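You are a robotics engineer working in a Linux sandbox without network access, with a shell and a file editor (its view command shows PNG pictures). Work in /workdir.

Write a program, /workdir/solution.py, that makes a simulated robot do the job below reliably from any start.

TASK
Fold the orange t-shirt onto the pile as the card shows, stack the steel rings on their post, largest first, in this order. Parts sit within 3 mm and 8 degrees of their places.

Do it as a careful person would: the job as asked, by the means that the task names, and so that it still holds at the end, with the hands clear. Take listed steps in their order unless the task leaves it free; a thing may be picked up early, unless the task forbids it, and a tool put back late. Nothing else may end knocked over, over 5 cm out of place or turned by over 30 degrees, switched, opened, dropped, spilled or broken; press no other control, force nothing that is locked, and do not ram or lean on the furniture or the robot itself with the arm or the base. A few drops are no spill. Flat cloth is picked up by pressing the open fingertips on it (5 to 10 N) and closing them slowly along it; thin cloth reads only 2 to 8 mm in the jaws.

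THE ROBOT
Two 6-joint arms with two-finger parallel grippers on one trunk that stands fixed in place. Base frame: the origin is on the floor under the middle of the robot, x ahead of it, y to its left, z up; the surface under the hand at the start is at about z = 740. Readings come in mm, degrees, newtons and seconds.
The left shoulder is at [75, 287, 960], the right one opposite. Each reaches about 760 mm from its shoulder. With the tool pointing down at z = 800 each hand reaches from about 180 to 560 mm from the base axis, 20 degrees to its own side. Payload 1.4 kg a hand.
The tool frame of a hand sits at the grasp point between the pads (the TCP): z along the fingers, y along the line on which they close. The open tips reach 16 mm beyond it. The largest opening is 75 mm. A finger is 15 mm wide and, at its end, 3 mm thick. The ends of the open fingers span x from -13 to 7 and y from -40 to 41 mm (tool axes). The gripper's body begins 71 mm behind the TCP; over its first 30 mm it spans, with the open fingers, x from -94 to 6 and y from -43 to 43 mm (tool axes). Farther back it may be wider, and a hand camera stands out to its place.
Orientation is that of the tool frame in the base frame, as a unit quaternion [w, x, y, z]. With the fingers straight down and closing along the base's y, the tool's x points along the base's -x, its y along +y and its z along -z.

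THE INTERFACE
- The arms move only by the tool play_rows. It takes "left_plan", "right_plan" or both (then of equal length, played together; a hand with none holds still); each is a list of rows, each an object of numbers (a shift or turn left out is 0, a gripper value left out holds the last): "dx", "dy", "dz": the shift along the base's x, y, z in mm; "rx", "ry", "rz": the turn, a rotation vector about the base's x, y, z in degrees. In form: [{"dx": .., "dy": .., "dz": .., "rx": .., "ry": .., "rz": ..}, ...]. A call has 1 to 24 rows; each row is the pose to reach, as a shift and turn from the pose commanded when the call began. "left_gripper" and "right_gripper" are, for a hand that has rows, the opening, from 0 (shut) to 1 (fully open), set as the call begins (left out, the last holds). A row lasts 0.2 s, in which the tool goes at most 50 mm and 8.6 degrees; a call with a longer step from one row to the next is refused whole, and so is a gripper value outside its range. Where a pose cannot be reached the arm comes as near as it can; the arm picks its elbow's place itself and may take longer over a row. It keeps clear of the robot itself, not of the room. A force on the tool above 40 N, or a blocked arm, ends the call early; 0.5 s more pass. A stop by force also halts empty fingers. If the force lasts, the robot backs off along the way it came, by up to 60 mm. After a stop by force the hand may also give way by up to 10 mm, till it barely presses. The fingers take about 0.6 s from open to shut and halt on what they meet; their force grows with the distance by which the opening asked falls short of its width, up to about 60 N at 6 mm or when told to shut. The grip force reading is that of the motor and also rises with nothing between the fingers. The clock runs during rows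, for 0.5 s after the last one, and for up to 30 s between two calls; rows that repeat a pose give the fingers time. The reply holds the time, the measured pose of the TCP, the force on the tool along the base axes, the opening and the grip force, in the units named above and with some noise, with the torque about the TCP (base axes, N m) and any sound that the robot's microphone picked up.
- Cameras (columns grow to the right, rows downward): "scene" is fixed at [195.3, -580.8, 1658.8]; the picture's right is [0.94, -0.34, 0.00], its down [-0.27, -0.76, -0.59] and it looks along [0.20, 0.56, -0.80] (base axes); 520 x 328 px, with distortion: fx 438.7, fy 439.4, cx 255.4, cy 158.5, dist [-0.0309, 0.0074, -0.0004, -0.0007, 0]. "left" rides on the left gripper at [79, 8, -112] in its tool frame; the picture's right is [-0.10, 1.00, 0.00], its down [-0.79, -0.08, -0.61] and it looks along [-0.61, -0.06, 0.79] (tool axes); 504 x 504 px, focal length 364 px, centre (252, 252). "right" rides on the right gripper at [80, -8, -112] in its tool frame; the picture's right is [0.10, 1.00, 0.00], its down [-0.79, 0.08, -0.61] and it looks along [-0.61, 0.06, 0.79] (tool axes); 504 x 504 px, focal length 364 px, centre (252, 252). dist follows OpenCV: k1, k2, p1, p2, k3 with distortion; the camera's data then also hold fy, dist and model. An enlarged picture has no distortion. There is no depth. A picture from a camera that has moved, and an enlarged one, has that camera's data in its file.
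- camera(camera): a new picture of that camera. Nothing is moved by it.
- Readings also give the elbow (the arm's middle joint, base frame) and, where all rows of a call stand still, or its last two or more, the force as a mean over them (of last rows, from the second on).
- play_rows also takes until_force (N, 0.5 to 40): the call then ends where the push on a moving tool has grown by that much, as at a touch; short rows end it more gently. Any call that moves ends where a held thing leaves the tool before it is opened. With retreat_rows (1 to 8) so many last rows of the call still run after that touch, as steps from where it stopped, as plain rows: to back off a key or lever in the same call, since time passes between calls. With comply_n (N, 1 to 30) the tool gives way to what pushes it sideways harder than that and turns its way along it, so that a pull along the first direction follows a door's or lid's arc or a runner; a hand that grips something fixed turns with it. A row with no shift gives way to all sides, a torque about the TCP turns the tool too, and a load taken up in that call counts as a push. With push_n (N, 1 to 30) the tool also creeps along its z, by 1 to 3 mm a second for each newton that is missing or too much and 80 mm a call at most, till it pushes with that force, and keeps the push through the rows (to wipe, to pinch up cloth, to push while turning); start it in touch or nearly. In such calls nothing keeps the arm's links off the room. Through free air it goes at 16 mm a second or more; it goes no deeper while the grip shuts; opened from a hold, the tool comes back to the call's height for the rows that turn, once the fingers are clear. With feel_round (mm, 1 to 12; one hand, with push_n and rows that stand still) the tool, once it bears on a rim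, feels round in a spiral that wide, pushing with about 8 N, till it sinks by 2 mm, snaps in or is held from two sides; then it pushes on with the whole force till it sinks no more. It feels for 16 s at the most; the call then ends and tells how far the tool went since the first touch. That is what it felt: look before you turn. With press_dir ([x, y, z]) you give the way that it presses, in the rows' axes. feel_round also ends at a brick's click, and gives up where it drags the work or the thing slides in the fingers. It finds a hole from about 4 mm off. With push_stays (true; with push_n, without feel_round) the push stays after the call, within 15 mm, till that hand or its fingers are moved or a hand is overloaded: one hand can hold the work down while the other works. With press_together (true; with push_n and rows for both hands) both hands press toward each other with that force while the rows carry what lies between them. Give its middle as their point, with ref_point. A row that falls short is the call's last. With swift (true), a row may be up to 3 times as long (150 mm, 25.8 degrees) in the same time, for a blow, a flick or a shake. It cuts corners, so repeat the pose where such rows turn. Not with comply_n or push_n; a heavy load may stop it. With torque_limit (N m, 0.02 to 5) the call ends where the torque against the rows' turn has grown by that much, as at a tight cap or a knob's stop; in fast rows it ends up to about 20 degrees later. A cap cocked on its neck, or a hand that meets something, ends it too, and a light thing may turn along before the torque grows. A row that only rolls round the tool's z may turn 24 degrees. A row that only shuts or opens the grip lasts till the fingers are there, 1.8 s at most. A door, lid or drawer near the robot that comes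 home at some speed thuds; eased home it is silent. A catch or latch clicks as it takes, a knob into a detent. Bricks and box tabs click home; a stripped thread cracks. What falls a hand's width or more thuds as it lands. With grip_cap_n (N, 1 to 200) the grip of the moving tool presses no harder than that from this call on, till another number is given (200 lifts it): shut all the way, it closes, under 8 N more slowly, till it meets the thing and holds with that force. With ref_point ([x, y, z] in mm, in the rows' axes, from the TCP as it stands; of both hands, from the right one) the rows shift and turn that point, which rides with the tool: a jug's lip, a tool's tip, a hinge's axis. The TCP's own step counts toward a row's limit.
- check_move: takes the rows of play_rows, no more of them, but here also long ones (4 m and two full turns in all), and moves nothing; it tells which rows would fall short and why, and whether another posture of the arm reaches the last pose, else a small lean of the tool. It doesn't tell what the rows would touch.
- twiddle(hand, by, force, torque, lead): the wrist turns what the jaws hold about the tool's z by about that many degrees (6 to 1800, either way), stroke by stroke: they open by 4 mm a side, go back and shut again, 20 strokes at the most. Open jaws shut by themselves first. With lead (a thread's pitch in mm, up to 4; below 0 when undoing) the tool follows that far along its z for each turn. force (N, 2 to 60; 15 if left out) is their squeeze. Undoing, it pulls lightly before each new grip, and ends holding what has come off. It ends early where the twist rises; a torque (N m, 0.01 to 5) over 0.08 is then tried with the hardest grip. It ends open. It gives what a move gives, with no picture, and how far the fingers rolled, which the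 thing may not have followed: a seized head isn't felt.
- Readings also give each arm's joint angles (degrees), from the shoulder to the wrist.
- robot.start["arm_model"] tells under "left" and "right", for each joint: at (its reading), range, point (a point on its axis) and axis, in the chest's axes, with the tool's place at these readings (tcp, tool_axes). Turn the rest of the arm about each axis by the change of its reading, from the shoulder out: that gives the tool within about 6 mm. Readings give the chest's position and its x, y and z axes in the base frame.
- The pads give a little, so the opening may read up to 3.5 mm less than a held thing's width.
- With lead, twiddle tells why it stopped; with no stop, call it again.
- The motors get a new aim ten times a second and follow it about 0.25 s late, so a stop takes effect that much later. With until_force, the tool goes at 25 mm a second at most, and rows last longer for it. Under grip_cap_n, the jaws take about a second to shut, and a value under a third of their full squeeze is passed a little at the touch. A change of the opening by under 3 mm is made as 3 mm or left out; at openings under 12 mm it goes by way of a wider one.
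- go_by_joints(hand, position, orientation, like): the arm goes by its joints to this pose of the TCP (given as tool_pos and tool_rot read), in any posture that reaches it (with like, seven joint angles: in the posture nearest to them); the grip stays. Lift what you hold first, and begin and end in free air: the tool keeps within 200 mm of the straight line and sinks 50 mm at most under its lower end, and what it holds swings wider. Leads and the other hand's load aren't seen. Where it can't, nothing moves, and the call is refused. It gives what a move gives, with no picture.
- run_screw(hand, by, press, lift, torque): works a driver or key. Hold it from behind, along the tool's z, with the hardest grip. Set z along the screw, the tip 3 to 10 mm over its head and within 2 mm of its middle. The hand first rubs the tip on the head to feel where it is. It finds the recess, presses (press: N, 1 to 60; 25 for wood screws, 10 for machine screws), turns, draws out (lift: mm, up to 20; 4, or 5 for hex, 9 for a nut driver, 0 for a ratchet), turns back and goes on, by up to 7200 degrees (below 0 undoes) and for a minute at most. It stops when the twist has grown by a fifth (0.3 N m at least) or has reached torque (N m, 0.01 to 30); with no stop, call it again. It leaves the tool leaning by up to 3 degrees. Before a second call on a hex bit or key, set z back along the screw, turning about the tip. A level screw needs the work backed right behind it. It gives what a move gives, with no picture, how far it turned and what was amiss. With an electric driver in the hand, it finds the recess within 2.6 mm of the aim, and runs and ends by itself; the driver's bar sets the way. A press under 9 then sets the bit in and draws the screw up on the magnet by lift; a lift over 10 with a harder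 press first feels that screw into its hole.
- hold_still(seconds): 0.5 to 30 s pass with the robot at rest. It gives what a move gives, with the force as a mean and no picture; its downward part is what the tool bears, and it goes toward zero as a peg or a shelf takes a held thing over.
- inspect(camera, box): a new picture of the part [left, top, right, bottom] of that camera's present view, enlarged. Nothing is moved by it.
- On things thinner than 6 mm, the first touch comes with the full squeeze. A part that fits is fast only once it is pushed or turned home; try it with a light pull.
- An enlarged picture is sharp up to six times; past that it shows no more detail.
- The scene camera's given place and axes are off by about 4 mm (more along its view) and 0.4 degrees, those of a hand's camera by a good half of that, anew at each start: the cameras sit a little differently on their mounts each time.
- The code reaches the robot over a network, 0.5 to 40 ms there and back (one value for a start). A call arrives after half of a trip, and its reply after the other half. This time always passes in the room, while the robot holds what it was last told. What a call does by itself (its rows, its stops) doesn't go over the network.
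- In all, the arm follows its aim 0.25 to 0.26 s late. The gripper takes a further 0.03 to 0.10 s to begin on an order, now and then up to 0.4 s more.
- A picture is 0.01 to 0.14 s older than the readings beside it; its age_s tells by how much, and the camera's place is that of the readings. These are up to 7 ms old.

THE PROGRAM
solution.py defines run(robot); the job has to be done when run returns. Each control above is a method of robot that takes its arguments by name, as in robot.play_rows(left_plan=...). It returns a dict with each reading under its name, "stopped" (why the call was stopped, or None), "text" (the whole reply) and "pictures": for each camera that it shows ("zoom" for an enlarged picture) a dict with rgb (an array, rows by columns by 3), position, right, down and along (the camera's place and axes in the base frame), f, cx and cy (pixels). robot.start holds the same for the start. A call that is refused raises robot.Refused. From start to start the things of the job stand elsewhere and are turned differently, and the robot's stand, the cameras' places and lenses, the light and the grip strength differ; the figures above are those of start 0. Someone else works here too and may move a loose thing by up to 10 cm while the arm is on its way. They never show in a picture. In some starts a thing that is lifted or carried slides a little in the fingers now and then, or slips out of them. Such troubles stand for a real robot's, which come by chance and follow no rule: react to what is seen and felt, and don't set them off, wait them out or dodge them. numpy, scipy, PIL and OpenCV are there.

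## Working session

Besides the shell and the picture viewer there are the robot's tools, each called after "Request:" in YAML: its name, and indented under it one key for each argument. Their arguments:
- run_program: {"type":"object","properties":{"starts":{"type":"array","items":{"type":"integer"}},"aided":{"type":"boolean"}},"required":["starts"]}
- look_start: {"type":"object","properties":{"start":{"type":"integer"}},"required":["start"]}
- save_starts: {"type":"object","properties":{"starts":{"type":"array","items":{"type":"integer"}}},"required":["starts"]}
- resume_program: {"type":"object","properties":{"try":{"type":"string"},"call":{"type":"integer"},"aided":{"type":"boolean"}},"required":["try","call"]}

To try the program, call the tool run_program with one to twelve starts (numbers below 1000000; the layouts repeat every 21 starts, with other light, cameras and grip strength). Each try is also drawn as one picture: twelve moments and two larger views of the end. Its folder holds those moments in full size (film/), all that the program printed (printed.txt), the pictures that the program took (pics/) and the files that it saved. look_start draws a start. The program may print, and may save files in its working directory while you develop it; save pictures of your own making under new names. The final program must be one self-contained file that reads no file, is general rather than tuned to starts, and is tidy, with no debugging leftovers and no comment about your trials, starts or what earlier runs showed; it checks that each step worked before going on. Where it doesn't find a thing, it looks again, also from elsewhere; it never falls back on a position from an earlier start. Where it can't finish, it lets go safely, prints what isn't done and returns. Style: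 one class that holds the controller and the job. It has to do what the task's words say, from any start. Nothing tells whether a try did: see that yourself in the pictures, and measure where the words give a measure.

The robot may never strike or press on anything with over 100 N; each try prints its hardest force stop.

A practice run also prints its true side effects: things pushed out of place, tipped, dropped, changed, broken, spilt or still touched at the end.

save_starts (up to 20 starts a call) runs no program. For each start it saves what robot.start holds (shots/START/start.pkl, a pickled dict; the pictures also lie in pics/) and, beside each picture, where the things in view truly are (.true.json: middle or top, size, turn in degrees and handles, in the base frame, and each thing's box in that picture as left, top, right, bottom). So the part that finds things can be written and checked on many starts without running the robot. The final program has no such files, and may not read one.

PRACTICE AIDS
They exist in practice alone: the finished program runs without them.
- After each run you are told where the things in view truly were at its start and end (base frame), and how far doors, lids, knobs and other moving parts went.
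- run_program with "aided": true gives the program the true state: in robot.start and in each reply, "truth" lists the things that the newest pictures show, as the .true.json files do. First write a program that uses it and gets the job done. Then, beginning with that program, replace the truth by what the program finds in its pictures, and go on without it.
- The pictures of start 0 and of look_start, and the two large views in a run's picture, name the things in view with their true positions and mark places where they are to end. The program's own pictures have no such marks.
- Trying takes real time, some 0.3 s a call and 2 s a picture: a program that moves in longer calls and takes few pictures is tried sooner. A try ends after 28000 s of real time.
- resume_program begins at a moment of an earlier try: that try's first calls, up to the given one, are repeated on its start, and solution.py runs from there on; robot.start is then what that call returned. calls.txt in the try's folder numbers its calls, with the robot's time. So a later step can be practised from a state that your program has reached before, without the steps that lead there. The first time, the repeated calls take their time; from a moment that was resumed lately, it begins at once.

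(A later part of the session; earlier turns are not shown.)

```bash
cd /workdir && cat dev/c.py dev/c3.py dev/base.py mkc.sh mk.sh st.py
```

```text
class C(Dev):
    k=0; tag=''
    def T(s):
        t=s.truth('orange t-shirt'); s.lastT=t or getattr(s,'lastT',None); return s.lastT
    def tl(s,pose=None):
        t=s.T(); P=np.array(t['own_corners']+[t['neck']],float)
        if pose is not None: P[:,:2]=s.local(pose,P)
        return (P-[0,0,740]).astype(int).tolist(),'top',t['top_z']-740
    def keep(s,name,view):
        s.k+=1; pickle.dump(dict(view,rgb=view['rgb'].astype(np.uint8),truth=s.state.get('truth'),poses={h:s.pose(h) for h in HANDS},shirt=s.shirt,pile=s.pile),open(f'v{s.k:03d}_{name}.pkl','wb'))
    def look(s,c,box=None):
        v=Job.look(s,c,box); s.keep(s.tag+c,v); return v
    def snapshot(s,name,hands=HANDS):
        ims=[s.cam(h)['rgb'][:330] for h in hands]; save(name+'.png',np.vstack(ims)[::-1,::-1])
    def top(s,view,name,z,xs=(150,710),ys=(0,450),base=740,marks=()):
        im=s.from_above(view,view['rgb'],z,xs,ys)[0].clip(0,255).astype(np.uint8).copy()
        for pose,outline in marks:
            o,ax=s.frame(pose); P=o[:2]+outline@ax[:2,:2].T-[xs[0],ys[0]]; cv2.polylines(im,[np.int32(P[:,::-1])],True,(0,0,255),1)
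        im=im[::-1,::-1].copy(); cv2.putText(im,f"top {s.T()['top_z']-base:.0f}",(5,len(im)-8),0,.9,(0,0,255),2); save(name+'.png',im)
    no=0
    def overview(s,y):
        v=Job.overview(s,y); s.top(v,f'o{s.no}',748); print(f'o{s.no}',*s.tl()); s.no+=1; return v
    def follow_shirt(s):
        v=Job.follow_shirt(s); P=s.local(s.shirt,s.ground(v,s.rim(v),745)); P=P[(P[:,1]<0)&(P[:,1]>-200)]
        print('  shirt',s.shirt,'fold',[int(-P[abs(P[:,0]-u)<8,1].min(initial=0)) for u in (20,140,260,340,400)]); return v
    def measure(s,*a):
        p,z,r=Job.measure(s,*a); P=s.local(p,r); P=P[abs(P[:,1])<190]
        us=np.linspace(-z[0]/2+20,z[0]/2-35,5)
        print('  box',p,z,'ends',np.percentile(P[:,0],(1,99)),'L',[int(P[abs(P[:,0]-u)<8,1].max(initial=0)) for u in us],'R',[int(-P[abs(P[:,0]-u)<8,1].min(initial=0)) for u in us]); return p,z,r
    def fit_part(s,v,outline,pose,spot):
        r=Job.fit_part(s,v,outline,pose,spot); print('  cuff',r if r is None else s.local(pose,r)-spot); return r
    def true_pose(s):
        t=s.T(); c=np.array(t['own_corners']); o=(c[0]+c[1])/2; return A(*o[:2],heading(t['neck']-o))
    def fit_outline(s,*a,**k):
        r=Job.fit_outline(s,*a,**k); print('  outline',r[0],r[1].ravel()); return r
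    def take_edge(s,*a):
        r=Job.take_edge(s,*a); s.snapshot(s.tag+'0'); print('  held',r,*s.tl(a[0])); return r
    def left_behind(s,*a):
        r=Job.left_behind(s,*a); print('  behind',a[0],r); return r
    def near_pile(s,yaw):
        r=Job.near_pile(s,yaw); print('  near',yaw,r if r is None else (s.local(s.tp,r),round(r[2]-s.tp[2],1))); return r
    def sight_pile(s):
        Job.sight_pile(s); print('pile2',s.pile,'true',s.tp,'err',s.local(s.tp,s.pile),round(s.pile[2]-s.tp[2],1))
    def brief(s,tag,hands):
        print(f'  [{s.n}] {tag} t={s.state["clock"]} rt={time.time()-s.t0:.0f}',*[f"| {s.pose(h)[0]} e{s.miss(h)} z{s.pose(h)[1][:2,2].round(1)} Fz{s.state[h+'_force'][2]} o{s.opening(h)}" for h in hands])
    def touch_down(s,t,*a,**k):
        r=Job.touch_down(s,t,*a,**k); s.brief(f'down {list(s.drag.values())}',t); return r
    def pinch(s,t,*a):
        if s.tag in('h','t'): s.snapshot(s.tag+'p')
        r=Job.pinch(s,t,*a); s.brief('shut',t)
        return r
    def corner(s,*a):
        r=Job.corner(s,*a); print('  corner',r,end=''); return r
    def shove(s,*a):
        Job.shove(s,*a); print('  shoved',a); s.brief('up',[a[0]])
    def fold_hem(s,hem,*a):
        s.check('hem'); s.tag='h'; s.ref=hem; r=Job.fold_hem(s,hem,*a); s.tag=''; return r
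    def turn_over(s,*a):
        s.check('turn'); s.tag='t'; s.ref=s.tp; s.ref0=a[0]; print('  turn',a); r=Job.turn_over(s,*a); s.tag=''; return r
    def carry(s,*a,**k):
        r=Job.carry(s,*a,**k); s.brief('carried',HANDS)
        if len(a[0])==3 and k.get('hold') and s.tag=='t': s.nl=getattr(s,'nl','')+'l'; s.snapshot('t'+s.nl); print('  lifted',*s.tl(s.ref0))
        if k.get('hold')==3: s.snapshot('t1'); print('  hang',*s.tl(s.ref))
        return r
    def let_go(s,hands,*a):
        s.brief('laid',hands)
        if len(hands)==2 and s.tag:
            s.snapshot(s.tag+'2'); print('  laid',*s.tl(s.ref))
        Job.let_go(s,hands,*a)
        if len(hands)==2 and s.tag: s.snapshot(s.tag+'3'); print('  freed',*s.tl(s.ref))
    def fold_side(s,side,cuff):
        r=Job.fold_side(s,side,cuff); s.cam('left'); print('  turned',side,r,*s.tl(s.shirt)); return r
    def rect(s,tag):
        s.cam('right'); t=s.T(); print(' ',tag,'top',t['top_z']-782,s.local(s.tp,np.array(t['corners'])).astype(int).tolist(),'neck',s.tl(s.tp)[0][4])
    def pat(s):
        s.rect('unpatted'); o,ax=s.frame(s.pile); h='right'; s.park('left'); rot=attitude(s.pile[2]-90*0,0,0)
        for u,v in s.o['pats']:
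            p=o+ax@(u,v,66)
            s.travel({h:(p+45*UP,rot)},OPEN,give=LEVEL); Job.touch_down(s,{h:(p,rot)},5,LEVEL); z=s.pose(h)[0][2]; s.move({h:(p+45*UP,rot)},pace=30,give=LEVEL); s.rect(f'pat {u} {v} z{z:.0f}')
    rn=0
    def over(s,place):
        v=Job.over(s,place)
        if s.tag!='p':
            x,y=s.pile[:2].astype(int); s.top(v,f'res{s.rn}',800,(x-170,x+170),(y-170,y+170),782); s.rn+=1
            t=s.T(); print('RESULT rect',s.local(s.tp,np.array(t['corners'])).astype(int).tolist(),'own',*s.tl(s.tp),'pile',s.tp)
        return v
    rec=[]
    def drive(s,goals,width=None,hold=0,force=FREE):
        q0={h:s.joints(h) for h in goals}; l0=dict(s.load); r=Job.drive(s,goals,width,hold,force)
        for h in goals: s.rec.append(dict(n=s.n,h=h,q0=q0[h],way=np.array(goals[h]),hold=hold,force=s.load[h],before=l0[h],sent=s.sent[h],q=s.joints(h),ok=r,F=s.state[h+'_force'],sag=s.sag(h,goals[h][-1],s.load[h])))
        return r
    def print_in(s,*a):
        r=Job.print_in(s,*a); print('  print',r); return r
    def find_pile(s):
        s.tag='p'; Job.find_pile(s); s.tag=''; print('pile',s.pile,'true',s.tp,'err',s.local(s.tp,s.pile),round(s.pile[2]-s.tp[2],1))
    def call(s,name,**a):
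        r=Dev.call(s,name,**a)
        for t in r.get('truth',[]):
            if t['name'].startswith('folded') and t['centre'][2]>765: s.tp=A(*t['centre'][:2],t['yaw']+90)
        return r
    def side_view(s):
        x,y=s.pile[:2]; s.park('right'); s.travel({'left':(A(x+10,y+200,825),attitude(-90,0,35))},OPEN,hold=1); save('side.png',s.cam('left')['rgb'][60:400][::-1,::-1])

import traceback
def run(robot):
    quiet(); b=C(robot); k=startno()//21%12
    CV=[(-25,0,22,6,28),(25,10,-30,18,60),(-25,10,0,0,60)]
    bite,tilt,inside,slide=[(62,11,6,.5),(72,11,13,.5),(62,16,13,.5),(72,16,6,.5),(62,11,13,.38),(72,11,6,.38),(62,16,6,.38),(72,16,13,.38),(56,14,13,.5),(56,14,18,.5),(66,14,8,.5),(56,18,8,.5)][k]
    b.o=dict(short=52,hemlean=(-25,10)[(k+k//4)%2],bite=bite,tilt=tilt,inside=inside,slide=slide,lean=28,low=26,up=0,open=50,near=-132,over=18,
             cuff={-1:CV[k%3],1:CV[(k+1+k//6)%3]},pats=((60,0),(-10,0),(-75,0))); print(b.o)
    try:
        try: b.fold_shirt(); b.bend=52; b.pat(); b.over(b.perch); b.side_view()
        except Unfinished as e: print('UNFINISHED',e); b.tag=''; b.let_go(HANDS,FREE,60)
    except Exception: print(traceback.format_exc())

# ---------------------------------------------------------------- dev
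import os,sys,time,pickle
np.set_printoptions(precision=1, suppress=True, linewidth=170)
A=vec; rv=turn
def quiet(): sys.stdout=open('log.txt','w',buffering=1)
def startno(): return int(os.getcwd().split('start')[1].split('_')[0])
def save(name,rgb): cv2.imwrite(name,np.ascontiguousarray(rgb[...,::-1]))
def proj(pic,P):
    d=np.atleast_2d(P)-pic['position']
    z=d@pic['along']; x=d@pic['right']/z; y=d@pic['down']/z
    if 'dist' in pic:
        k1,k2,p1,p2,k3=pic['dist']; r2=x*x+y*y; g=1+k1*r2+k2*r2**2+k3*r2**3
        x,y=x*g+2*p1*x*y+p2*(r2+2*x*x),y*g+p1*(r2+2*y*y)+2*p2*x*y
    return np.c_[pic['f']*x+pic['cx'],pic.get('fy',pic['f'])*y+pic['cy']]
class Dev(Job):
    n=0; t0=time.time()
    def call(s,name,**a):
        r=Job.call(s,name,**a); s.n+=1
        if r.get('stopped'): print('STOP',s.n,r['stopped'])
        ex={k:v for k,v in r.items() if not k.startswith(('left_','right_','chest','stop','hardest')) and 'joints allow' not in k and 'own' not in k and k not in('clock','text','pictures','truth','arm_model','taken')}
        if ex: print('NOTE',s.n,str(ex)[:300])
        return r
    def cam(s,c): return s.call('camera',camera=c)['pictures'][c]
    def zoom(s,box,c='scene'): return s.call('inspect',camera=c,box=[int(b) for b in box])['pictures']['zoom']
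    def tcp(s,h): return np.array(s.state[h+'_tool_pos'],float)
    def truth(s,name):
        for t in s.state.get('truth',[]):
            if t['name']==name: return t
    def log(s,tag,h='left'):
        st=s.state; p,R=s.pose(h); g,G=s.pose(h,s.goal[h])
        print(f"[{s.n}] {tag} t={st['clock']} rt={time.time()-s.t0:.0f} tip={p} err={p-g} {turn_of(R@G.T)} z={R[:,2].round(2).tolist()} F={st[h+'_force']} o={st[h+'_opening']}",flush=True)
    def check(s,name):
        d={k:v for k,v in s.__dict__.items() if k!='robot'}; d['state']={k:v for k,v in s.state.items() if k!='pictures'}
        pickle.dump(d,open(f'ck_{name}.pkl','wb')); print('CHECK',name,s.n)
    @classmethod
    def resume(c,robot,path):
        s=c.__new__(c); s.__dict__.update(pickle.load(open(path,'rb'))); s.robot=robot; s.state.update(robot.start); return s
#!/bin/bash
cd /workdir; ./mk.sh src/00_head.py src/10_motion.py src/20_sight.py src/30_cloth_sight.py src/35_fold.py src/40_rings.py dev/base.py dev/c.py "$@"
#!/bin/bash
cd /workdir; cat "$@" > solution.py; python3 -m py_compile solution.py
import sys,glob,re,ast,numpy as np
for d in sorted(glob.glob(f'runs/{sys.argv[1]}_start*')):
    L=open(d+'/log.txt').read(); o=eval(L.split('\n')[0])
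    g=lambda tag:[(np.array(ast.literal_eval(m[0])),m[1]) for m in re.findall(tag+r'.*?(\[\[.*?\]\]) top ([\d.]+)',L)]
    s=d[-4:]+' '
    t=g('turned')
    if len(t)>1: s+=f"cuffs R{t[-1][0][3][1]:4d} L{-t[-1][0][2][1]:4d} top{t[-1][1][:-2]} | "
    f=g('  freed'); l=g('  laid')
    if f: P=f[0][0]; s+=f"hem R{P[0][0]-P[4][0]:4d} L{P[1][0]-P[4][0]:4d} | "
    m=re.search(r'turn \(array.*?\), np.float64\(([\d.]+)\), np.float64\(([\d.]+)',L)
    if m: s+=f"len {float(m[1]):.0f} w {2*float(m[2]):.0f} "
    for n in (4,5,6):
        x=g(f'\no{n}')
        if x: P=x[0][0]; u=P[4][:2]-(P[2][:2]+P[3][:2])/2; last=P
    h=g('  held')
    if len(h)>1: P=h[1][0]; s+=f"| pinched hem {P[0][0]} {P[1][0]} neck {P[4][0]} "
    h=g('  hang')
    if h: P=h[0][0]; s+=f"| hang z {P[0][2]} {P[1][2]} n {P[4][2]} cuffs {P[2][2]} {P[3][2]} "
    m=re.findall(r'RESULT rect (\[\[.*?\]\]) own (\[\[.*?\]\]) top ([\d.]+)',L)
    if m:
        R,P=np.array(ast.literal_eval(m[-1][0])),np.array(ast.literal_eval(m[-1][1])); u=np.sort(R[:,0]); v=np.sort(R[:,1])
        s+=f"| fold {u[0]} {u[1]} far {u[2]} {u[3]} v {v[0]} {v[1]} {v[2]} {v[3]} hem {P[0][0]} {P[1][0]} neck {P[4][0]},{P[4][1]} top {float(m[-1][2])-42:.0f}"
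    print(s); print('    ',{k:v for k,v in o.items() if k in sys.argv[2].split(',')})
```

```bash
cd /workdir && cat src/20_sight.py src/30_cloth_sight.py
```

```text
    # --------------------------------------------------------------- pictures

    def look(self, camera, box=None):
        """A picture with its camera's place; the box, if given, is enlarged."""
        if box is None:
            picture = self.call('camera', camera=camera)['pictures'][camera]
        else:
            box = [int(side) for side in box]
            picture = self.call('inspect', camera=camera, box=box)['pictures']['zoom']
        pivot = self.state.get(camera + '_tool_pos', picture['position'])
        return dict(rgb=np.asarray(picture['rgb'], np.float32), eye=vec(*picture['position']),
                    axes=np.column_stack([picture[k] for k in ('right', 'down', 'along')]),
                    f=picture['f'], centre=vec(picture['cx'], picture['cy']) - 0.5,
                    pivot=vec(*pivot), on_hand=camera in HANDS, cast=self.cast[camera])

    @staticmethod
    def corrected(view, swing, shift=0):
        """The view of a camera that is truly turned about its pivot, and shifted, by this much."""
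        rot = turn(swing)
        return dict(view, axes=rot @ view['axes'],
                    eye=view['pivot'] + shift + rot @ (view['eye'] - view['pivot']))

    @staticmethod
    def project(view, points):
        d = (points - view['eye']) @ view['axes']
        return view['f'] * d[..., :2] / np.maximum(d[..., 2:], 1) + view['centre']

    @staticmethod
    def ground(view, pixels, height):
        """Where the rays through pixels meet a level."""
        flat = (pixels - view['centre']) / view['f']
        rays = np.concatenate([flat, np.ones_like(flat[..., :1])], -1) @ view['axes'].T
        return view['eye'] + rays * (height - view['eye'][2]) / np.minimum(rays[..., 2:], -1e-3)

    @staticmethod
    def sample(image, pixels):
        grid = pixels.astype(np.float32)
        return cv2.remap(image, grid[..., 0], grid[..., 1], cv2.INTER_LINEAR,
                         borderMode=cv2.BORDER_REPLICATE)

    def traced(self, view, points, tangents):
        """Pixels of an outline, and its normals there."""
        pixels = self.project(view, points)
        along = self.project(view, points + 0.01 * tangents) - pixels
        along /= np.linalg.norm(along, axis=-1, keepdims=True) + 1e-12
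        return pixels, along[..., ::-1] * [-1, 1]

    @staticmethod
    def tones(view):
        return np.log(cv2.GaussianBlur(view['rgb'], (0, 0), 0.8) + 25)

    def grain(self, view):
        """The direction of the edge at each pixel, as a doubled angle that fades where there is none."""
        gy, gx = np.gradient(self.tones(view), axis=(0, 1))
        xx, xy, yy = (cv2.GaussianBlur((a * b).sum(2), (0, 0), 0.9)
                      for a, b in ((gx, gx), (gx, gy), (gy, gy)))
        return np.dstack([xx - yy, 2 * xy]) / (xx + yy + 6e-4)[..., None]

    def evidence(self, view, grain, points, tangents):
        """For each of many outlines, how well it lies on edges: from 0 to 1."""
        pixels, normal = self.traced(view, points, tangents)
        seen = self.sample(grain, pixels)
        fit = seen[..., 0] * (normal[..., 0] ** 2 - normal[..., 1] ** 2)
        fit += seen[..., 1] * 2 * normal[..., 0] * normal[..., 1]
        return (fit * ((pixels >= 0) & (pixels < grain.shape[1::-1])).all(-1)).mean(-1)

    def snap(self, image, outline, start, spread, reaches, least, falling=False):
        """Fits the parameters of an outline to the nearest edges across it.

        Gives them with the share of the outline that ends up on an edge."""
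        x = start
        for reach in reaches:
            pixels, normal = outline(x)
            steps = np.arange(-reach - 0.75, reach + 0.8, 0.5)
            cuts = self.sample(image, pixels[:, None] + normal[:, None] * steps[:, None])
            rise = cuts[:, 2:] - cuts[:, :-2]
            power = -rise if falling else np.linalg.norm(rise, axis=-1)
            steps, index = steps[1:-1], np.arange(len(pixels))
            best = np.clip((power / (1 + (steps / reach) ** 2)).argmax(1), 1, len(steps) - 2)
            a, b, c = (power[index, best + k] for k in (-1, 0, 1))
            across = steps[best] + np.clip(0.25 * (a - c) / np.minimum(a - 2 * b + c, -1e-9), -1, 1)
            found = pixels + normal * across[:, None]
            good = (b > least) & ((found > 2) & (found < vec(*image.shape[1::-1]) - 3)).all(1)

            def misses(x):
                off = ((outline(x)[0] - found) * normal).sum(1)[good] / (0.3 + 0.1 * reach)
                return np.r_[np.sign(off) * np.sqrt(np.log1p(off ** 2)), (x - start) / spread]

            x = least_squares(misses, x, x_scale=spread, max_nfev=15).x
        return x, (np.abs(misses(x)[:-len(x)]) < 1.3).sum() / len(pixels)

    @staticmethod
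    def in_sight(view, pixels):
        """Which pixels lie in the picture and clear of the camera's own shut fingers."""
        across, down = np.moveaxis((pixels - view['centre']) / view['f'], -1, 0)
        clear = (np.abs(across) > 0.72 * (down + 0.21)) & (down < 0.38) | (not view['on_hand'])
        return clear & ((pixels >= 2) & (pixels < vec(*view['rgb'].shape[1::-1]) - 3)).all(-1)

    def from_above(self, view, image, height, xs, ys):
        """An image of the view laid on a level, the places of its pixels, and which of them are seen."""
        places = np.dstack(np.meshgrid(np.arange(*xs), np.arange(*ys), [height], indexing='ij'))
        pixels = self.project(view, places)
        return self.sample(image, pixels), places, self.in_sight(view, pixels)

    # ----------------------------------------------------------- seeing cloth

    @staticmethod
    def cloth(view):
        """1 where the picture shows orange cloth, print and all, else 0."""
        red, green, blue = cv2.split(cv2.GaussianBlur(view['rgb'], (0, 0), 0.8))
        least = np.clip(0.34 + 0.6 * view['cast'], 0.46, 0.62)
        warm = ((red - blue > least * (red + 10)) & (green > 0.36 * red) & (red > 50)).astype(np.uint8)
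        warm = cv2.morphologyEx(warm, cv2.MORPH_OPEN, np.ones((3, 3)))
        outlines = cv2.findContours(warm, cv2.RETR_EXTERNAL, cv2.CHAIN_APPROX_NONE)[0]
        return cv2.drawContours(warm, outlines, -1, 1, cv2.FILLED).astype(np.float32)

    def rim(self, view):
        """The pixels at which the cloth borders on the bare table."""
        cloth = self.cloth(view)
        bare = ((view['rgb'].min(2) > 60) & (cloth == 0)).astype(np.uint8)
        bare = cv2.dilate(cv2.erode(bare, np.ones((3, 3))), np.ones((9, 9)))
        pixels = np.argwhere((cv2.dilate(cloth, np.ones((3, 3))) > cv2.erode(cloth, np.ones((3, 3))))
                             & (bare > 0))[:, ::-1]
        return pixels[self.in_sight(view, pixels)]

    @staticmethod
    def frame(pose):
        """Origin on the table, and axes, of a thing at x, y and yaw."""
        return vec(pose[0], pose[1], TABLE), turn([0, 0, pose[2]])

    def local(self, pose, points):
        origin, axes = self.frame(pose)
        return ((points - origin) @ axes)[..., :2]

    @staticmethod
    def outside(points, outline):
        """How far points lie outside an outline; below zero within it."""
        sides = np.roll(outline, -1, 0) - outline
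        ways = points[:, None] - outline
        ways -= np.clip((ways * sides).sum(-1) / (sides ** 2).sum(-1), 0, 1)[..., None] * sides
        nearest = np.linalg.norm(ways, axis=-1).argmin(1)
        way, side = ways[np.arange(len(points)), nearest], sides[nearest]
        return np.linalg.norm(way, axis=1) * np.sign(side[:, 0] * way[:, 1] - side[:, 1] * way[:, 0])

    def locate(self, view, outline, height):
        """The rough pose at which an outline covers cloth best, and how well it does: up to 1."""
        cloth, places, seen = self.from_above(view, self.cloth(view), height, (0, 900, 4), (-600, 800, 4))
        signs, middle, best = np.float32((2 * cloth - 1) * seen), outline.mean(0), (None, -1)
        for yaw in range(-28, 29, 4):
            rot = turn([0, 0, yaw])[:2, :2]
            corners = np.int32((outline - middle) @ rot.T / 4 + 90.5)[:, ::-1]
            stamp = cv2.fillPoly(np.zeros((181, 181), np.float32), [corners], 1)
            scores = cv2.filter2D(signs, -1, 2 * stamp - cv2.dilate(stamp, np.ones((15, 15))),
                                  borderType=cv2.BORDER_CONSTANT)
            scores /= cv2.dilate(stamp, np.ones((15, 15))).sum()
            if scores.max() > best[1]:
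                place = places.reshape(-1, 3)[scores.argmax(), :2] - rot @ middle
                best = vec(*place, yaw), scores.max()
        return best

    def fit_outline(self, views, outline, height, poses, trust=1.0, known=None):
        """One pose of an outline that suits all views, each of which has shown it at a rough pose.

        Also gives how the first view's camera is truly turned and shifted."""
        rims = []
        for view, pose in zip(views, poses):
            pixels = self.rim(view)
            near = np.abs(self.outside(self.local(pose, self.ground(view, pixels, height)), outline)) < 30
            rims.append(pixels[near][::1 + near.sum() // 200])
        doubts = np.concatenate([np.repeat([3.0 if view['on_hand'] else 0.4, 4.0], 3) for view in views])

        def misses(x, scale):
            off = np.concatenate([
                self.outside(self.local(x, self.ground(self.corrected(view, *skew), pixels, height)), outline)
                for view, pixels, skew in zip(views, rims, x[3:].reshape(-1, 2, 3))])
            return np.r_[np.sign(off) * np.sqrt(np.log1p((off / scale) ** 2)), trust * x[3:] / doubts,
                         [] if known is None else (x[:3] - known) * (3, 3, 15)]

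        x = np.r_[poses[0], 0 * doubts]
        for scale in (15, 5, 2):
            x = least_squares(misses, x, args=[scale], max_nfev=20).x
        return x[:3], x[3:9].reshape(2, 3)

    def fit_box(self, points, yaw, size):
        """Pose and size of the rectangle, about this large and turned by about this yaw, that a rim follows."""
        centre, _, angle = cv2.minAreaRect(np.float32(points[:, :2]))
        pose = vec(*centre, (angle - yaw + 45) % 90 - 45 + yaw)
        x = least_squares(lambda x: np.r_[self.outside(self.local(x, points), BOX * x[3:]), x[3:] - size],
                          np.r_[pose, np.ptp(self.local(pose, points), axis=0)], loss='soft_l1', f_scale=3).x
        return x[:3], x[3:]

    def fit_part(self, view, outline, pose, spot):
        """Where a spot on a flat outline, expected at a pose, lies in a view from close by; or None."""
        points = self.local(pose, self.ground(view, self.rim(view), TABLE + 3))
        points = points[apart(points, spot) < 110][::4]
        if len(points) < 60:
            return None
        shift = min(np.mgrid[-64:65:8, -64:65:8].reshape(2, -1).T,
                    key=lambda shift: np.abs(self.outside(points[::3] - shift, outline)).clip(0, 10).mean())
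        fit = least_squares(
            lambda x: np.r_[self.outside(spot + (points - x[:2] - spot) @ turn([0, 0, x[2]])[:2, :2], outline), x[2]],
            vec(*shift, 0), loss='soft_l1', f_scale=3)
        origin, axes = self.frame(pose)
        return origin + axes[:, :2] @ (spot + fit.x[:2]) if (np.abs(fit.fun) < 7).mean() > 0.7 else None

    def print_in(self, view, height):
        """Pose of the folded shirt whose round print, half of it yellow, is wholly in view; or None."""
        (red, green, blue), cloth = cv2.split(cv2.GaussianBlur(view['rgb'], (0, 0), 0.8)), self.cloth(view) > 0
        if not cloth.any():
            return None
        yellow = (green / (red + 1) > 0.45 + np.median((green / (red + 1))[cloth]) / 2) & (blue < 0.7 * green)
        yellow, places, seen = self.from_above(view, np.float32(yellow & cloth), height, (140, 540), (-480, 100))
        yellow = cv2.morphologyEx(np.float32(yellow * seen > 0.5), cv2.MORPH_OPEN, np.ones((3, 3)))
        middle = places.reshape(-1, 3)[cv2.blur(yellow, (61, 61)).argmax()]
        points = places[(yellow > 0) & (apart(places, middle) < 60), :2]
        if not 1300 < len(points) < 3600:
            return None
        diagonal = np.linalg.eigh(np.cov(points.T))[1][:, 1]
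        return vec(*points.mean(0), (heading(diagonal) + 45) % 180 - 90)
```

```bash
cd /workdir && cat src/40_rings.py dev/r2.py
```

```text
    # ---------------------------------------------------------- seeing rings

    @staticmethod
    def ring_edges(centre, size, eye, rot=np.eye(3), count=48):
        """The rim and the hole on a ring's top face, and its lower rim where it faces the eye."""
        toward = (eye - centre) @ rot
        bearing = np.arctan2(toward[..., 1:2], toward[..., :1])
        whole = np.linspace(0, 2 * np.pi, count, endpoint=False)
        angle = bearing + np.r_[whole, whole[::2], np.linspace(-1, 1, count // 4)]
        radius = np.repeat([size / 2, HOLE / 2, size / 2], [count, count // 2, count // 4])
        level = np.repeat([THICK / 2, -THICK / 2], [count + count // 2, count // 4]) + 0 * angle
        points = np.stack([radius * np.cos(angle), radius * np.sin(angle), level], -1)
        tangents = np.stack([-np.sin(angle), np.cos(angle), 0 * angle], -1)
        return centre[..., None, :] + points @ rot.T, tangents @ rot.T

    def fit_ring(self, view, size, guesses, spread):
        """The best of the guessed centres, refined: centre, tilt, and how well it fits."""
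        scores = self.evidence(view, self.grain(view), *self.ring_edges(guesses, size, view['eye']))

        def outline(x):
            return self.traced(view, *self.ring_edges(x[:3], size, view['eye'], turn([*x[3:], 0]), 96))

        x, share = self.snap(self.tones(view), outline, np.r_[guesses[scores.argmax()], 0, 0],
                             spread, (6, 3, 2, 2), 0.03)
        return x[:3], x[3:], share

    @staticmethod
    def blueness(view):
        rgb = cv2.GaussianBlur(view['rgb'], (0, 0), 0.7)
        return (rgb[..., 2] - rgb[..., 0]) / (rgb[..., 2] + rgb[..., 0] + 30)

    def rough_plate(self, view):
        """Centre and turn of the largest blue patch on the table that is about the plate's size."""
        count, labels, stats, _ = cv2.connectedComponentsWithStats(
            cv2.morphologyEx((self.blueness(view) > 0.25).astype(np.uint8), cv2.MORPH_CLOSE, np.ones((5, 5))))
        for i in 1 + np.argsort(-stats[1:, 4]):
            points = self.ground(view, np.argwhere(labels == i)[:, ::-1], PLATE_TOP)[:, :2]
            centre, sides, angle = cv2.minAreaRect(points.astype(np.float32))
            if np.abs(vec(*sides) - PLATE).max() < 12:
                return vec(*centre, PLATE_TOP), angle
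        return None

    def fit_plate(self, view, centre, axes, doubt):
        """The post's foot, the plate's axes and how well they fit, all as this camera reads them."""
        run = np.linspace(-0.47, 0.47, 30)[:, None]
        ways = [turn([0, 0, 90 * k])[:, 0] for k in range(4)]
        points = PLATE * np.vstack([run * way + np.cross(way, UP) / 2 for way in ways])
        tangents = np.repeat(ways, len(run), 0)

        def outline(x):
            rot = turn(x[3:]) @ axes
            return self.traced(view, x[:3] + points @ rot.T, tangents @ rot.T)

        x, share = self.snap(self.blueness(view), outline, np.r_[centre, 0, 0, 0],
                             vec(15, 15, 10, doubt, doubt, 2 * doubt), (36, 16, 6, 3, 2), 0.05, falling=True)
        return x[:3], turn(x[3:]) @ axes, share

    def rings_in(self, view, plate):
        """What looks like a loose ring in a view from above, each with the clutter around it."""
        rgb, places, seen = self.from_above(view, view['rgb'], TABLE + THICK, (300, 790), (-540, 200))
        grain = self.grain(dict(rgb=rgb)) * seen[..., None]
        x, y = np.meshgrid(*[np.arange(-36, 37)] * 2)
        double, radii = 2 * np.arctan2(y, x), np.arange(13, 33)

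        def circle(radius):
            band = np.exp(-2 * (np.hypot(x, y) - radius) ** 2)
            return sum(cv2.filter2D(grain[..., k], -1, band * part(double) / band.sum())
                       for k, part in enumerate((np.cos, np.sin)))

        scores = np.dstack([circle(radius) for radius in radii]) + 0.4 * circle(HOLE / 2)[..., None]
        best, rings = scores.max(2) * (apart(places, plate) > 38), []
        while best.max() > 0.6:
            peak = np.unravel_index(best.argmax(), best.shape)
            size = min(RINGS, key=lambda size: abs(np.log(size / 2 / radii[scores[peak].argmax()])))
            rings.append(dict(centre=places[peak] - UP * THICK / 2, size=size, score=best.max()))
            best[apart(places, places[peak]) < size / 2 + 12] = 0
        clutter = self.clutter(rgb, places, seen, plate, rings)
        for ring in rings:
            others = apart(clutter, ring['centre']) > ring['size'] / 2 + 2
            ring['clutter'] = clutter[others] - flat(ring['centre'])
        return rings

    @staticmethod
    def clutter(rgb, places, seen, plate, rings):
        """Points on all that isn't bare table, each at the height that it may reach."""
        tone = np.log(cv2.GaussianBlur(rgb, (0, 0), 2) + 10)
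        tone -= np.median(tone[seen & (places[..., 0] > 430) & (places[..., 0] < 680)], axis=0)
        odd = ((np.ptp(tone, axis=2) > 0.13) | (tone.mean(2) < -1.0)) & seen
        tops = TALL * cv2.morphologyEx(odd.astype(np.uint8), cv2.MORPH_OPEN, np.ones((9, 9)))
        known = [(ring['centre'], ring['size'] / 2, TABLE + THICK) for ring in rings]
        known += [(plate, 40, PLATE_TOP), (plate, RINGS[0] / 2, PLATE_TOP + 36), (plate, 7, PLATE_TOP + POST)]
        for centre, radius, _ in known:
            tops[apart(places, centre) < radius + 18] = 0
        for centre, radius, top in known:
            tops[apart(places, centre) < radius] = top
        points = np.dstack([places[..., :2], tops])[::5, ::5].reshape(-1, 3)
        return points[points[:, 2] > 0]

    def survey(self, viewpoints):
        """Looks over the post and the rings with the right hand's camera."""
        self.park('left')
        views = []
        for x, y in viewpoints:
            self.travel({'right': (vec(x, y, 975), attitude(0))}, 0, hold=1)
            view = self.look('right')
            plate = self.rough_plate(view)
            views.append((view, plate))
            self.plate = self.plate or plate
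        self.loose = [] if self.plate is None else [
            ring for view, plate in views for ring in self.rings_in(view, (plate or self.plate)[0])]

    # --------------------------------------------------------- stacking rings

    def room(self, place, rot, width, clutter):
        """The least gap between the hand, with its fingertips at a place, and what stands around."""
        shell = [(x, side * (width / 2 + 3 + 0.3 * back), 16 - back) for back in np.linspace(0, 87, 8)
                 for x in (7, -3 - 0.45 * back, -13 - 0.93 * back) for side in (1, -1)]
        shell += [(x, y, -71) for x in (-94, -44, 6) for y in (-25, 0, 25)]
        shell += [(x, y, z) for x in (30, 62, 98) for y in (-26, 0, 26) for z in (-95, -130)]
        points = place + (shell - TIP) @ rot.T
        centre, axes = self.frame(self.pile)
        pile = [centre + axes @ (u, v, TALL + 10 - TABLE) for u in np.linspace(-125, 125, 26)
                for v in np.linspace(-105, 105, 22)]
        things = np.vstack([clutter, pile])
        things = things[apart(things, place) < 200]
        gaps = np.maximum(apart(points[:, None], things), points[:, None, 2] - things[:, 2])
        return gaps.min(initial=100)

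    def grasp_for(self, hand, centre, size, clutter, leans=LEANS, bend=48):
        """Room, lean and attitude of the most upright grasp that the hand has room for."""
        place, bearing, best = flat(centre) + (TABLE + 3) * UP, self.bearing(hand, centre), None
        for lean in leans:
            for swing in (0, 20, -20, 40, -40, 60, -60, 80, -80, 100, -100):
                rot = attitude(bearing + swing, 0, lean)
                if self.can_reach(hand, place, rot, bend):
                    grasp = self.room(place, rot, min(size + 22, OPEN), clutter), lean, rot
                    if grasp[0] > 12:
                        return grasp
                    best = grasp if best is None or grasp[0] > best[0] + 2 else best
        return best

    def best_grasp(self, ring):
        """Hand, lean and attitude for taking a ring; the right hand, upright, if it can."""
        clutter, options = ring['clutter'] + flat(ring['centre']), []
        for hand in ('right', 'left'):
            grasp = (self.grasp_for(hand, ring['centre'], ring['size'], clutter)
                     or self.grasp_for(hand, ring['centre'], ring['size'], clutter, LEANS[-2:], 36))
            if grasp:
                options.append((grasp[1] + 10 * (hand == 'left') + 5 * max(12 - grasp[0], 0), hand, *grasp[1:]))
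            if options and options[0][0] < 10:
                break
        if not options:
            raise Unfinished('a ring lies out of reach')
        return min(options, key=lambda option: option[0])[1:]

    def ring_near(self, hand, size, centre, span):
        """The ring of this size that lies on the table about here, as the hand's camera sees it."""
        steps = np.linspace(-span, span, 2 * span // 3 * 2 + 1)
        guesses = flat(centre) + [(x, y, TABLE + THICK / 2) for x in steps for y in steps]
        found, _, share = self.fit_ring(self.look(hand), size, guesses, vec(6, 6, 5, 4, 4))
        return found if share > 0.5 and abs(found[2] - TABLE - THICK / 2) < 26 else None

    def holds(self, hand, size):
        return abs(self.opening(hand) - size + 1.5) < 3.5

    @staticmethod
    def tips_for(centre, lean, rot, height=0):
        """Where the fingertips hold a ring on the table, or the place this high on their way to it."""
        low = flat(centre + rot @ (TIP - (-4 + 0.12 * lean, 0, 12))) + (TABLE + 0.17 * lean) * UP
        return low + rot[:, 2] * height / rot[2, 2]

    def pick_ring(self, ring):
        """Takes a ring off the table, looking at it on the way down. Gives the hand and its lean."""
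        size = ring['size']
        for _ in range(3):
            hand, lean, rot = self.best_grasp(ring)
            self.park('right' if hand == 'left' else 'left')
            self.travel({hand: (self.tips_for(ring['centre'], lean, rot, CARRY - TABLE), rot)},
                        min(size + 22, OPEN), hold=1)
            centre = self.ring_near(hand, size, ring['centre'], 45)
            if centre is None:
                return None
            ring['centre'] = centre
            if self.can_reach(hand, self.tips_for(centre, lean, rot), rot):
                break
        self.move({hand: (self.tips_for(centre, lean, rot, 32), rot)}, pace=25, hold=1)
        self.settle([hand], 5, 1)
        centre = self.ring_near(hand, size, centre, 18)
        if centre is not None:
            self.touch_down({hand: (self.tips_for(centre, lean, rot), rot)}, 2)
            self.grip([hand], 0, 2)
            if not self.holds(hand, size):
                self.grip([hand], min(size + 22, OPEN), 2)
        self.rise(hand)
        return (hand, lean) if self.holds(hand, size) else None

    def bring_near(self, ring, hand, lean):
        """Puts the held ring down left of the pile, where the right hand can take it upright."""
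        size = ring['size']
        tops = [(other['centre'], TABLE + THICK) for other in self.loose if other['size'] != size]
        clutter = np.array([flat(centre) + (x, y, top) for centre, top in tops + [(self.plate[0], TALL)]
                            for x in (-30, 0, 30) for y in (-30, 0, 30)])
        spots = [vec(x, self.pile[1] + y, TABLE + THICK / 2)
                 for x in range(280, 440, 30) for y in range(165, 320, 30)]
        for spot in sorted(spots, key=lambda spot: apart(spot, self.plate[0])):
            if apart(clutter, spot).min() < 60:
                continue
            down = self.grasp_for(hand, spot, size, clutter, [lean])
            up = self.grasp_for('right', spot, size, clutter, [0], 56)
            if down and up and min(down[0], up[0]) > 12:
                break
        else:
            raise Unfinished('no free place to take a ring afresh')
        place, rot = self.tips_for(spot, lean, down[2]), down[2]
        self.travel({hand: (flat(place) + CARRY * UP, rot)})
        if not self.holds(hand, size):
            return False
        self.move({hand: (place + 25 * UP, rot)}, pace=25)
        self.touch_down({hand: (place, rot)}, 2)
        self.grip([hand], min(size + 22, OPEN), 2)
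        self.rise(hand)
        ring.update(centre=spot, clutter=clutter - flat(spot))
        return True

    def sight_post(self):
        """Finds the post from close by, in the attitude in which the rings will go onto it."""
        foot, angle = self.plate
        grasps = (self.grasp_for('right', foot, RINGS[0], np.zeros((0, 3)), [0], bend) for bend in (56, 48, 36))
        rot = next(filter(None, grasps), (0, 0, attitude(self.bearing('right', foot))))[2]
        self.travel({'right': (flat(foot) + CARRY * UP, rot)}, OPEN, hold=1)
        foot, angle = self.rough_plate(self.look('right')) or self.plate
        self.move({'right': (foot + (POST + 14) * UP, rot)}, pace=25, hold=1)
        view = self.look('right', CLOSE_UP)
        foot, angle = self.rough_plate(view) or (foot, angle)
        foot, axes, share = self.fit_plate(view, foot, turn([0, 0, angle]), 4)
        self.rise('right')
        if share < 0.6:
            raise Unfinished('the post was not found')
        self.plate, self.post = (foot, angle), (foot, axes, rot)

    def sight_hole(self, size):
        """The lower mouth of the held ring's hole in the tool, the way from it to the post's top,
        and the ring's tilt against the plate."""
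        view = self.look('right', CLOSE_UP)
        tcp, rot = self.pose('right', point=TCP)
        foot, axes, plate_share = self.fit_plate(view, *self.post[:2], 1.5)
        guesses = tcp + [(x, y, z) for x in range(-22, 12) for y in range(-4, 5) for z in range(0, 26)] @ rot.T
        centre, tilt, ring_share = self.fit_ring(view, size, guesses, vec(4, 4, 4, 5, 5))
        if min(plate_share, ring_share) < 0.4:
            return None
        normal = turn([*tilt, 0])[:, 2]
        mouth = centre - normal * THICK / 2
        level = turn(np.degrees(np.cross(axes[:, 2], UP)))
        self.post = foot, axes, self.post[2]
        return ((mouth - tcp) @ rot, level @ (foot + POST * axes[:, 2] - mouth),
                np.degrees(np.cross(normal, axes[:, 2])))

    def line_up(self, size, rot):
        """Brings the held ring's hole just over the post, by sight. Gives the gap that is left."""
        hand, mouth = 'right', vec(-5, 0, 18)
        self.move({hand: (self.post[0] + (POST + 18) * UP, rot)}, pace=20, point=mouth, hold=1)
        for tried in range(8):
            seen = self.sight_hole(size) if self.holds(hand, size) else None
            if seen is None:
                return None
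            mouth, way, tilt = seen
            if tried and -11 < way[2] and np.hypot(*way[:2]) < 1 + 0.15 * tried:
                return -way[2]
            if not tried and np.linalg.norm(tilt) > 3:
                rot = turn(tilt * min(1, 10 / np.linalg.norm(tilt))) @ rot
            place = self.pose(hand, point=mouth)[0] + way + (6 if tried else 8) * UP
            self.goal[hand] = self.solve(hand, place, rot, self.goal[hand], mouth)
            self.alight([hand])
        return None

    def thread_ring(self, size, seat):
        """Lowers the held ring over the post and leaves it at its seat."""
        hand, (foot, _, rot) = 'right', self.post
        self.travel({hand: (flat(foot) + CARRY * UP, rot)})
        for _ in range(4):
            gap = self.line_up(size, rot) if self.holds(hand, size) else None
            if gap is not None:
                self.nudge(hand, -(gap + 18) * UP)
                seen = self.sight_hole(size) if self.holds(hand, size) else None
                if seen is not None and seen[1][2] > 7 and np.hypot(*seen[1][:2]) < 3.5:
                    self.nudge(hand, flat(seen[1]) - max(POST - seat - seen[1][2], 1) * UP, 8)
                    self.grip([hand], min(size + 16, OPEN), 2)
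            self.rise(hand)
            if not self.holds(hand, size):
                break

    def is_stacked(self, size, seat):
        """Whether a ring of this size lies level on the post at its seat."""
        foot, axes, rot = self.post
        self.move({'right': (foot + (POST + 28) * UP, rot)}, OPEN, hold=1)
        view = self.look('right', CLOSE_UP)
        foot, axes, _ = self.fit_plate(view, foot, axes, 1.5)
        place = foot + (seat + THICK / 2) * axes[:, 2]
        guesses = place + [(x, y, 0) for x in range(-3, 4) for y in range(-3, 4)]
        centre, _, share = self.fit_ring(view, size, guesses, vec(3, 3, 3, 3, 3))
        self.rise('right')
        return share > 0.45 and np.linalg.norm(centre - place) < 6

    def stack_ring(self, size, seat):
        def promise(ring):
            return ring['score'] - 0.3 * sum(apart(ring['centre'], place) < 30 for place in self.missed)

        ring = max((ring for ring in self.loose if ring['size'] == size), key=promise, default=None)
        if ring is None:
            return False
        self.missed.append(ring['centre'])
        for _ in range(3):
            grasp = self.pick_ring(ring)
            if grasp is None:
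                return False
            if grasp == ('right', 0):
                self.thread_ring(size, seat)
                if not self.holds('right', size):
                    return self.is_stacked(size, seat)
            if not self.bring_near(ring, *grasp):
                return False
        return False

    def stack_rings(self):
        viewpoints = [[(400, -80), (400, -260)], [(430, -170), (370, 0), (380, -330)]]
        for tried in range(2):
            if self.plate is None:
                self.survey(viewpoints[tried])
        if self.plate is None:
            raise Unfinished('the post was not found')
        self.sight_post()
        for count, size in enumerate(RINGS):
            self.missed = []
            for tried in range(6):
                if self.stack_ring(size, count * THICK):
                    break
                self.survey(viewpoints[tried % 2])
            else:
                raise Unfinished(f'the {size:.0f} mm ring is not on the post')
            self.loose = [ring for ring in self.loose if ring['size'] != size]
H='right'
class R2(Dev):
    def keep(s,name,view): 
        s.k+=1; pickle.dump(dict(view,rgb=view['rgb'].astype(np.uint8),rot=s.pose(H)[1],truth=s.state.get('truth'),post=s.post,opening=s.opening(H)),open(f'v{s.k:03d}_{name}.pkl','wb'))
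    def look(s,c,box=None):
        v=Job.look(s,c,box); s.keep('zoom' if box else c,v); return v
    def tr(s,size): return [A(*t['centre'],t['tilt']) for t in s.state.get('truth',[]) if 'ring' in t['name'] and t['size'][0]==size]
    def survey(s,vp):
        Job.survey(s,vp); print('survey',s.plate,[(int(r['size']),r['centre'][:2].astype(int).tolist(),round(float(r['score']),2)) for r in s.loose])
    def fit_ring(s,v,size,*a):
        r=Job.fit_ring(s,v,size,*a); print(f'  ring v{s.k}',r[0],r[1],round(r[2],2),'true',s.tr(size)); return r
    def fit_plate(s,*a):
        r=Job.fit_plate(s,*a); print('  plate',r[0],np.degrees(r[1][:2,2]),round(r[2],2)); return r
    def sight_hole(s,size):
        r=Job.sight_hole(s,size)
        if r: t=s.tr(size); print('  HOLE mouth',r[0],'way',r[1],'tilt',r[2],'miss',s.miss(H),'F',s.state['right_force'],'TOP',t and t[0][:3]+r[1]-6*UP)
        return r
    def best_grasp(s,ring):
        r=Job.best_grasp(s,ring); print('PICK',ring['size'],ring['centre'],r[0],r[1],round((heading(r[2][:,1])-90-s.bearing(r[0],ring['centre'])+180)%360-180)); return r
    def pick_ring(s,ring):
        r=Job.pick_ring(s,ring); s.log(f'picked {r}',r[0] if r else H); return r
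    def touch_down(s,t,*a,**k):
        Job.touch_down(s,t,*a,**k)
        for h in t: s.log('down',h)
    def is_stacked(s,*a):
        r=Job.is_stacked(s,*a); s.log(f'STACKED {a} {r}',H); return r
def run(robot):
    quiet(); b=R2(robot); b.k=0
    b.park('left'); b.travel({H:(A(300,-200,990),attitude(0))},0); b.cam(H); T=b.state['truth']; b.cam('scene')
    t=max([t for t in T+b.state['truth']+robot.start['truth'] if t['name'].startswith('folded')],key=lambda t:t['centre'][2]); b.pile=(A(*t['centre'][:2],0),rv([0,0,t['yaw']+90]))
    try: b.stack_rings()
    except Unfinished as e: print('UNFINISHED',e)
```

```bash
cd /workdir && python3 st.py 034 bite,tilt,inside,slide; cat fk.py; nproc
```

```text
2268 cuffs R  16 L  17 top44 | hem R   4 L   1 | len 215 w 176 | pinched hem 68 61 neck 53 | hang z 240 243 n 216 cuffs 185 201 | fold -81 -74 far 112 128 v -82 -78 79 92 hem 118 113 neck 84,-2 top 38
     {'bite': 62, 'tilt': 11, 'inside': 6, 'slide': 0.5}
2290 cuffs R  28 L  68 top28 | hem R -23 L -33 | len 223 w 164 | pinched hem 84 73 neck 68 | hang z 244 241 n 200 cuffs 174 187 | fold -92 -83 far 100 102 v -75 -72 89 90 hem 99 98 neck 83,2 top 40
     {'bite': 72, 'tilt': 11, 'inside': 13, 'slide': 0.5}
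2312 cuffs R  -4 L  47 top33 | hem R -25 L -11 | len 229 w 182 | pinched hem 85 68 neck 62 | hang z 241 273 n 224 cuffs 185 199 | fold -84 -54 far 112 117 v -95 -82 75 104 hem 110 122 neck 106,20 top 36
     {'bite': 62, 'tilt': 16, 'inside': 13, 'slide': 0.5}
2334 cuffs R  20 L   6 top46 | hem R  14 L -15 | len 213 w 184 | pinched hem 72 80 neck 62 | hang z 205 222 n 161 cuffs 127 165 | fold -115 -65 far 105 113 v -123 -98 44 90 hem 107 97 neck -21,-87 top 48
     {'bite': 72, 'tilt': 16, 'inside': 6, 'slide': 0.5}
2357 cuffs R  52 L  53 top28 | hem R -11 L -13 | len 216 w 183 | pinched hem 70 66 neck 55 | hang z 238 230 n 221 cuffs 172 161 | fold -91 -75 far 107 112 v -87 -85 90 94 hem 104 98 neck 65,-6 top 42
     {'bite': 62, 'tilt': 11, 'inside': 13, 'slide': 0.38}
2379 cuffs R  70 L  -4 top42 | hem R   0 L -12 | len 218 w 179 | pinched hem 77 65 neck 63 | hang z 228 246 n 222 cuffs 197 182 | fold -93 -90 far 115 119 v -82 -78 75 88 hem 106 110 neck 84,5 top 34
     {'bite': 72, 'tilt': 11, 'inside': 6, 'slide': 0.38}
2402 cuffs R  69 L  61 top26 | hem R  11 L   5 | len 210 w 186 | pinched hem 57 30 neck 48 | hang z 231 214 n 208 cuffs 156 164 | fold -86 -82 far 127 129 v -80 -29 81 102 hem 119 108 neck 77,10 top 36
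     {'bite': 62, 'tilt': 16, 'inside': 6, 'slide': 0.38}
2424 cuffs R  63 L   1 top51 | hem R   1 L  -2 | len 210 w 178 | pinched hem 78 52 neck 55 | hang z 211 218 n 192 cuffs 169 166 | fold -136 -119 far -63 16 v -112 -95 30 72 hem -123 -79 neck -129,-14 top 233
     {'bite': 72, 'tilt': 16, 'inside': 13, 'slide': 0.38}
2447 cuffs R  67 L  61 top26 | hem R -11 L -21 | len 217 w 175 | pinched hem 60 60 neck 44 | hang z 239 247 n 222 cuffs 180 182 | fold -82 -71 far 107 113 v -87 -57 67 86 hem 109 95 neck 77,4 top 45
     {'bite': 56, 'tilt': 14, 'inside': 13, 'slide': 0.5}
2470 cuffs R  63 L  37 top32 | hem R -23 L -24 | len 226 w 178 | pinched hem 71 69 neck 55 | hang z 263 259 n 226 cuffs 194 192 | fold -86 -74 far 107 108 v -89 -71 80 83 hem 109 98 neck 92,-1 top 40
     {'bite': 56, 'tilt': 14, 'inside': 18, 'slide': 0.5}
2495 cuffs R  64 L  36 top40 | hem R -24 L -10 | len 221 w 185 | pinched hem 78 70 neck 66 | hang z 252 251 n 223 cuffs 167 174 | fold -93 -88 far 116 117 v -73 -69 98 102 hem 114 110 neck 91,4 top 32
     {'bite': 66, 'tilt': 14, 'inside': 8, 'slide': 0.5}
2518 cuffs R  64 L  60 top28 | hem R -18 L -17 | len 217 w 175 | pinched hem 64 58 neck 45 
     {'bite': 56, 'tilt': 18, 'inside': 8, 'slide': 0.5}
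import cv2
def pic(s,c):
    if c=='scene':
        p=dict(st['pictures']['scene']); return p
    j=s.j; tcp,rot=s.p[c]; sg=S.SIDE[c]
    ax=rot@np.array([[-.1*sg,1,0],[-.79,-.08*sg,-.61],[-.61,-.06*sg,.79]]).T; eye=tcp+rot@[79,8*sg,-112]
    im=np.full((504,504,3),190,np.uint8); v=dict(eye=eye,axes=ax,f=364,centre=np.array([251.5,251.5]))
    t=[t for t in st['truth'] if t['name']=='orange t-shirt'][0]; C=np.array(t['own_corners']); o=(C[0]+C[1])/2; yaw=S.heading(t['neck']-o)
    s.nb=getattr(s,'nb',0)+(c=='left' and tcp[2]>1000)
    out=S.SHIRT if s.nb<3 else S.BOX*[440,185]+[220,0] if s.nb<5 else S.BOX*[225,185]+[170,-70]
    uv=np.dstack(np.meshgrid(np.arange(504.),np.arange(504.))); G=j.ground(v,uv,743); P=j.local([o[0],o[1],yaw],G)
    m=cv2.fillPoly(np.zeros((1000,1000),np.uint8),[np.int32(out+300)],1); m=cv2.remap(m,np.float32(P[...,0]+300),np.float32(P[...,1]+300),0)
    im[m>0]=(230,120,50)
    G=j.ground(v,uv,782); P=j.local([290,-150,3],G)
    if c=='right' or tcp[1]<-20:
        im[(abs(P[...,0])<110)&(abs(P[...,1])<90)]=(230,120,50); Q=P+[12,0]; im[(np.hypot(Q[...,0],Q[...,1])<36)&(Q[...,0]*Q[...,1]>0)]=(250,220,60)
    return dict(rgb=im,position=eye,right=ax[:,0],down=ax[:,1],along=ax[:,2],f=364,cx=252,cy=252)
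R.camera=lambda s,camera: dict(s.st,stopped=None,pictures={camera:pic(s,camera)})
R.inspect=lambda s,camera,box: dict(s.st,stopped=None,pictures={'zoom':pic(s,camera)})
pr=R.play_rows
def play(s,**a):
    r=pr(s,**a)
    for h in S.HANDS:
        if h+'_gripper' in a: s.st[h+'_opening']=r[h+'_opening']=max(3,75*a[h+'_gripper'])
    return dict(r,text='')
R.play_rows=play

lb=S.Job.left_behind; cnt=[0]
def lbf(s,*a):
    lb(s,*a); cnt[0]+=1; return cnt[0]==1
S.Job.left_behind=lbf
2
```

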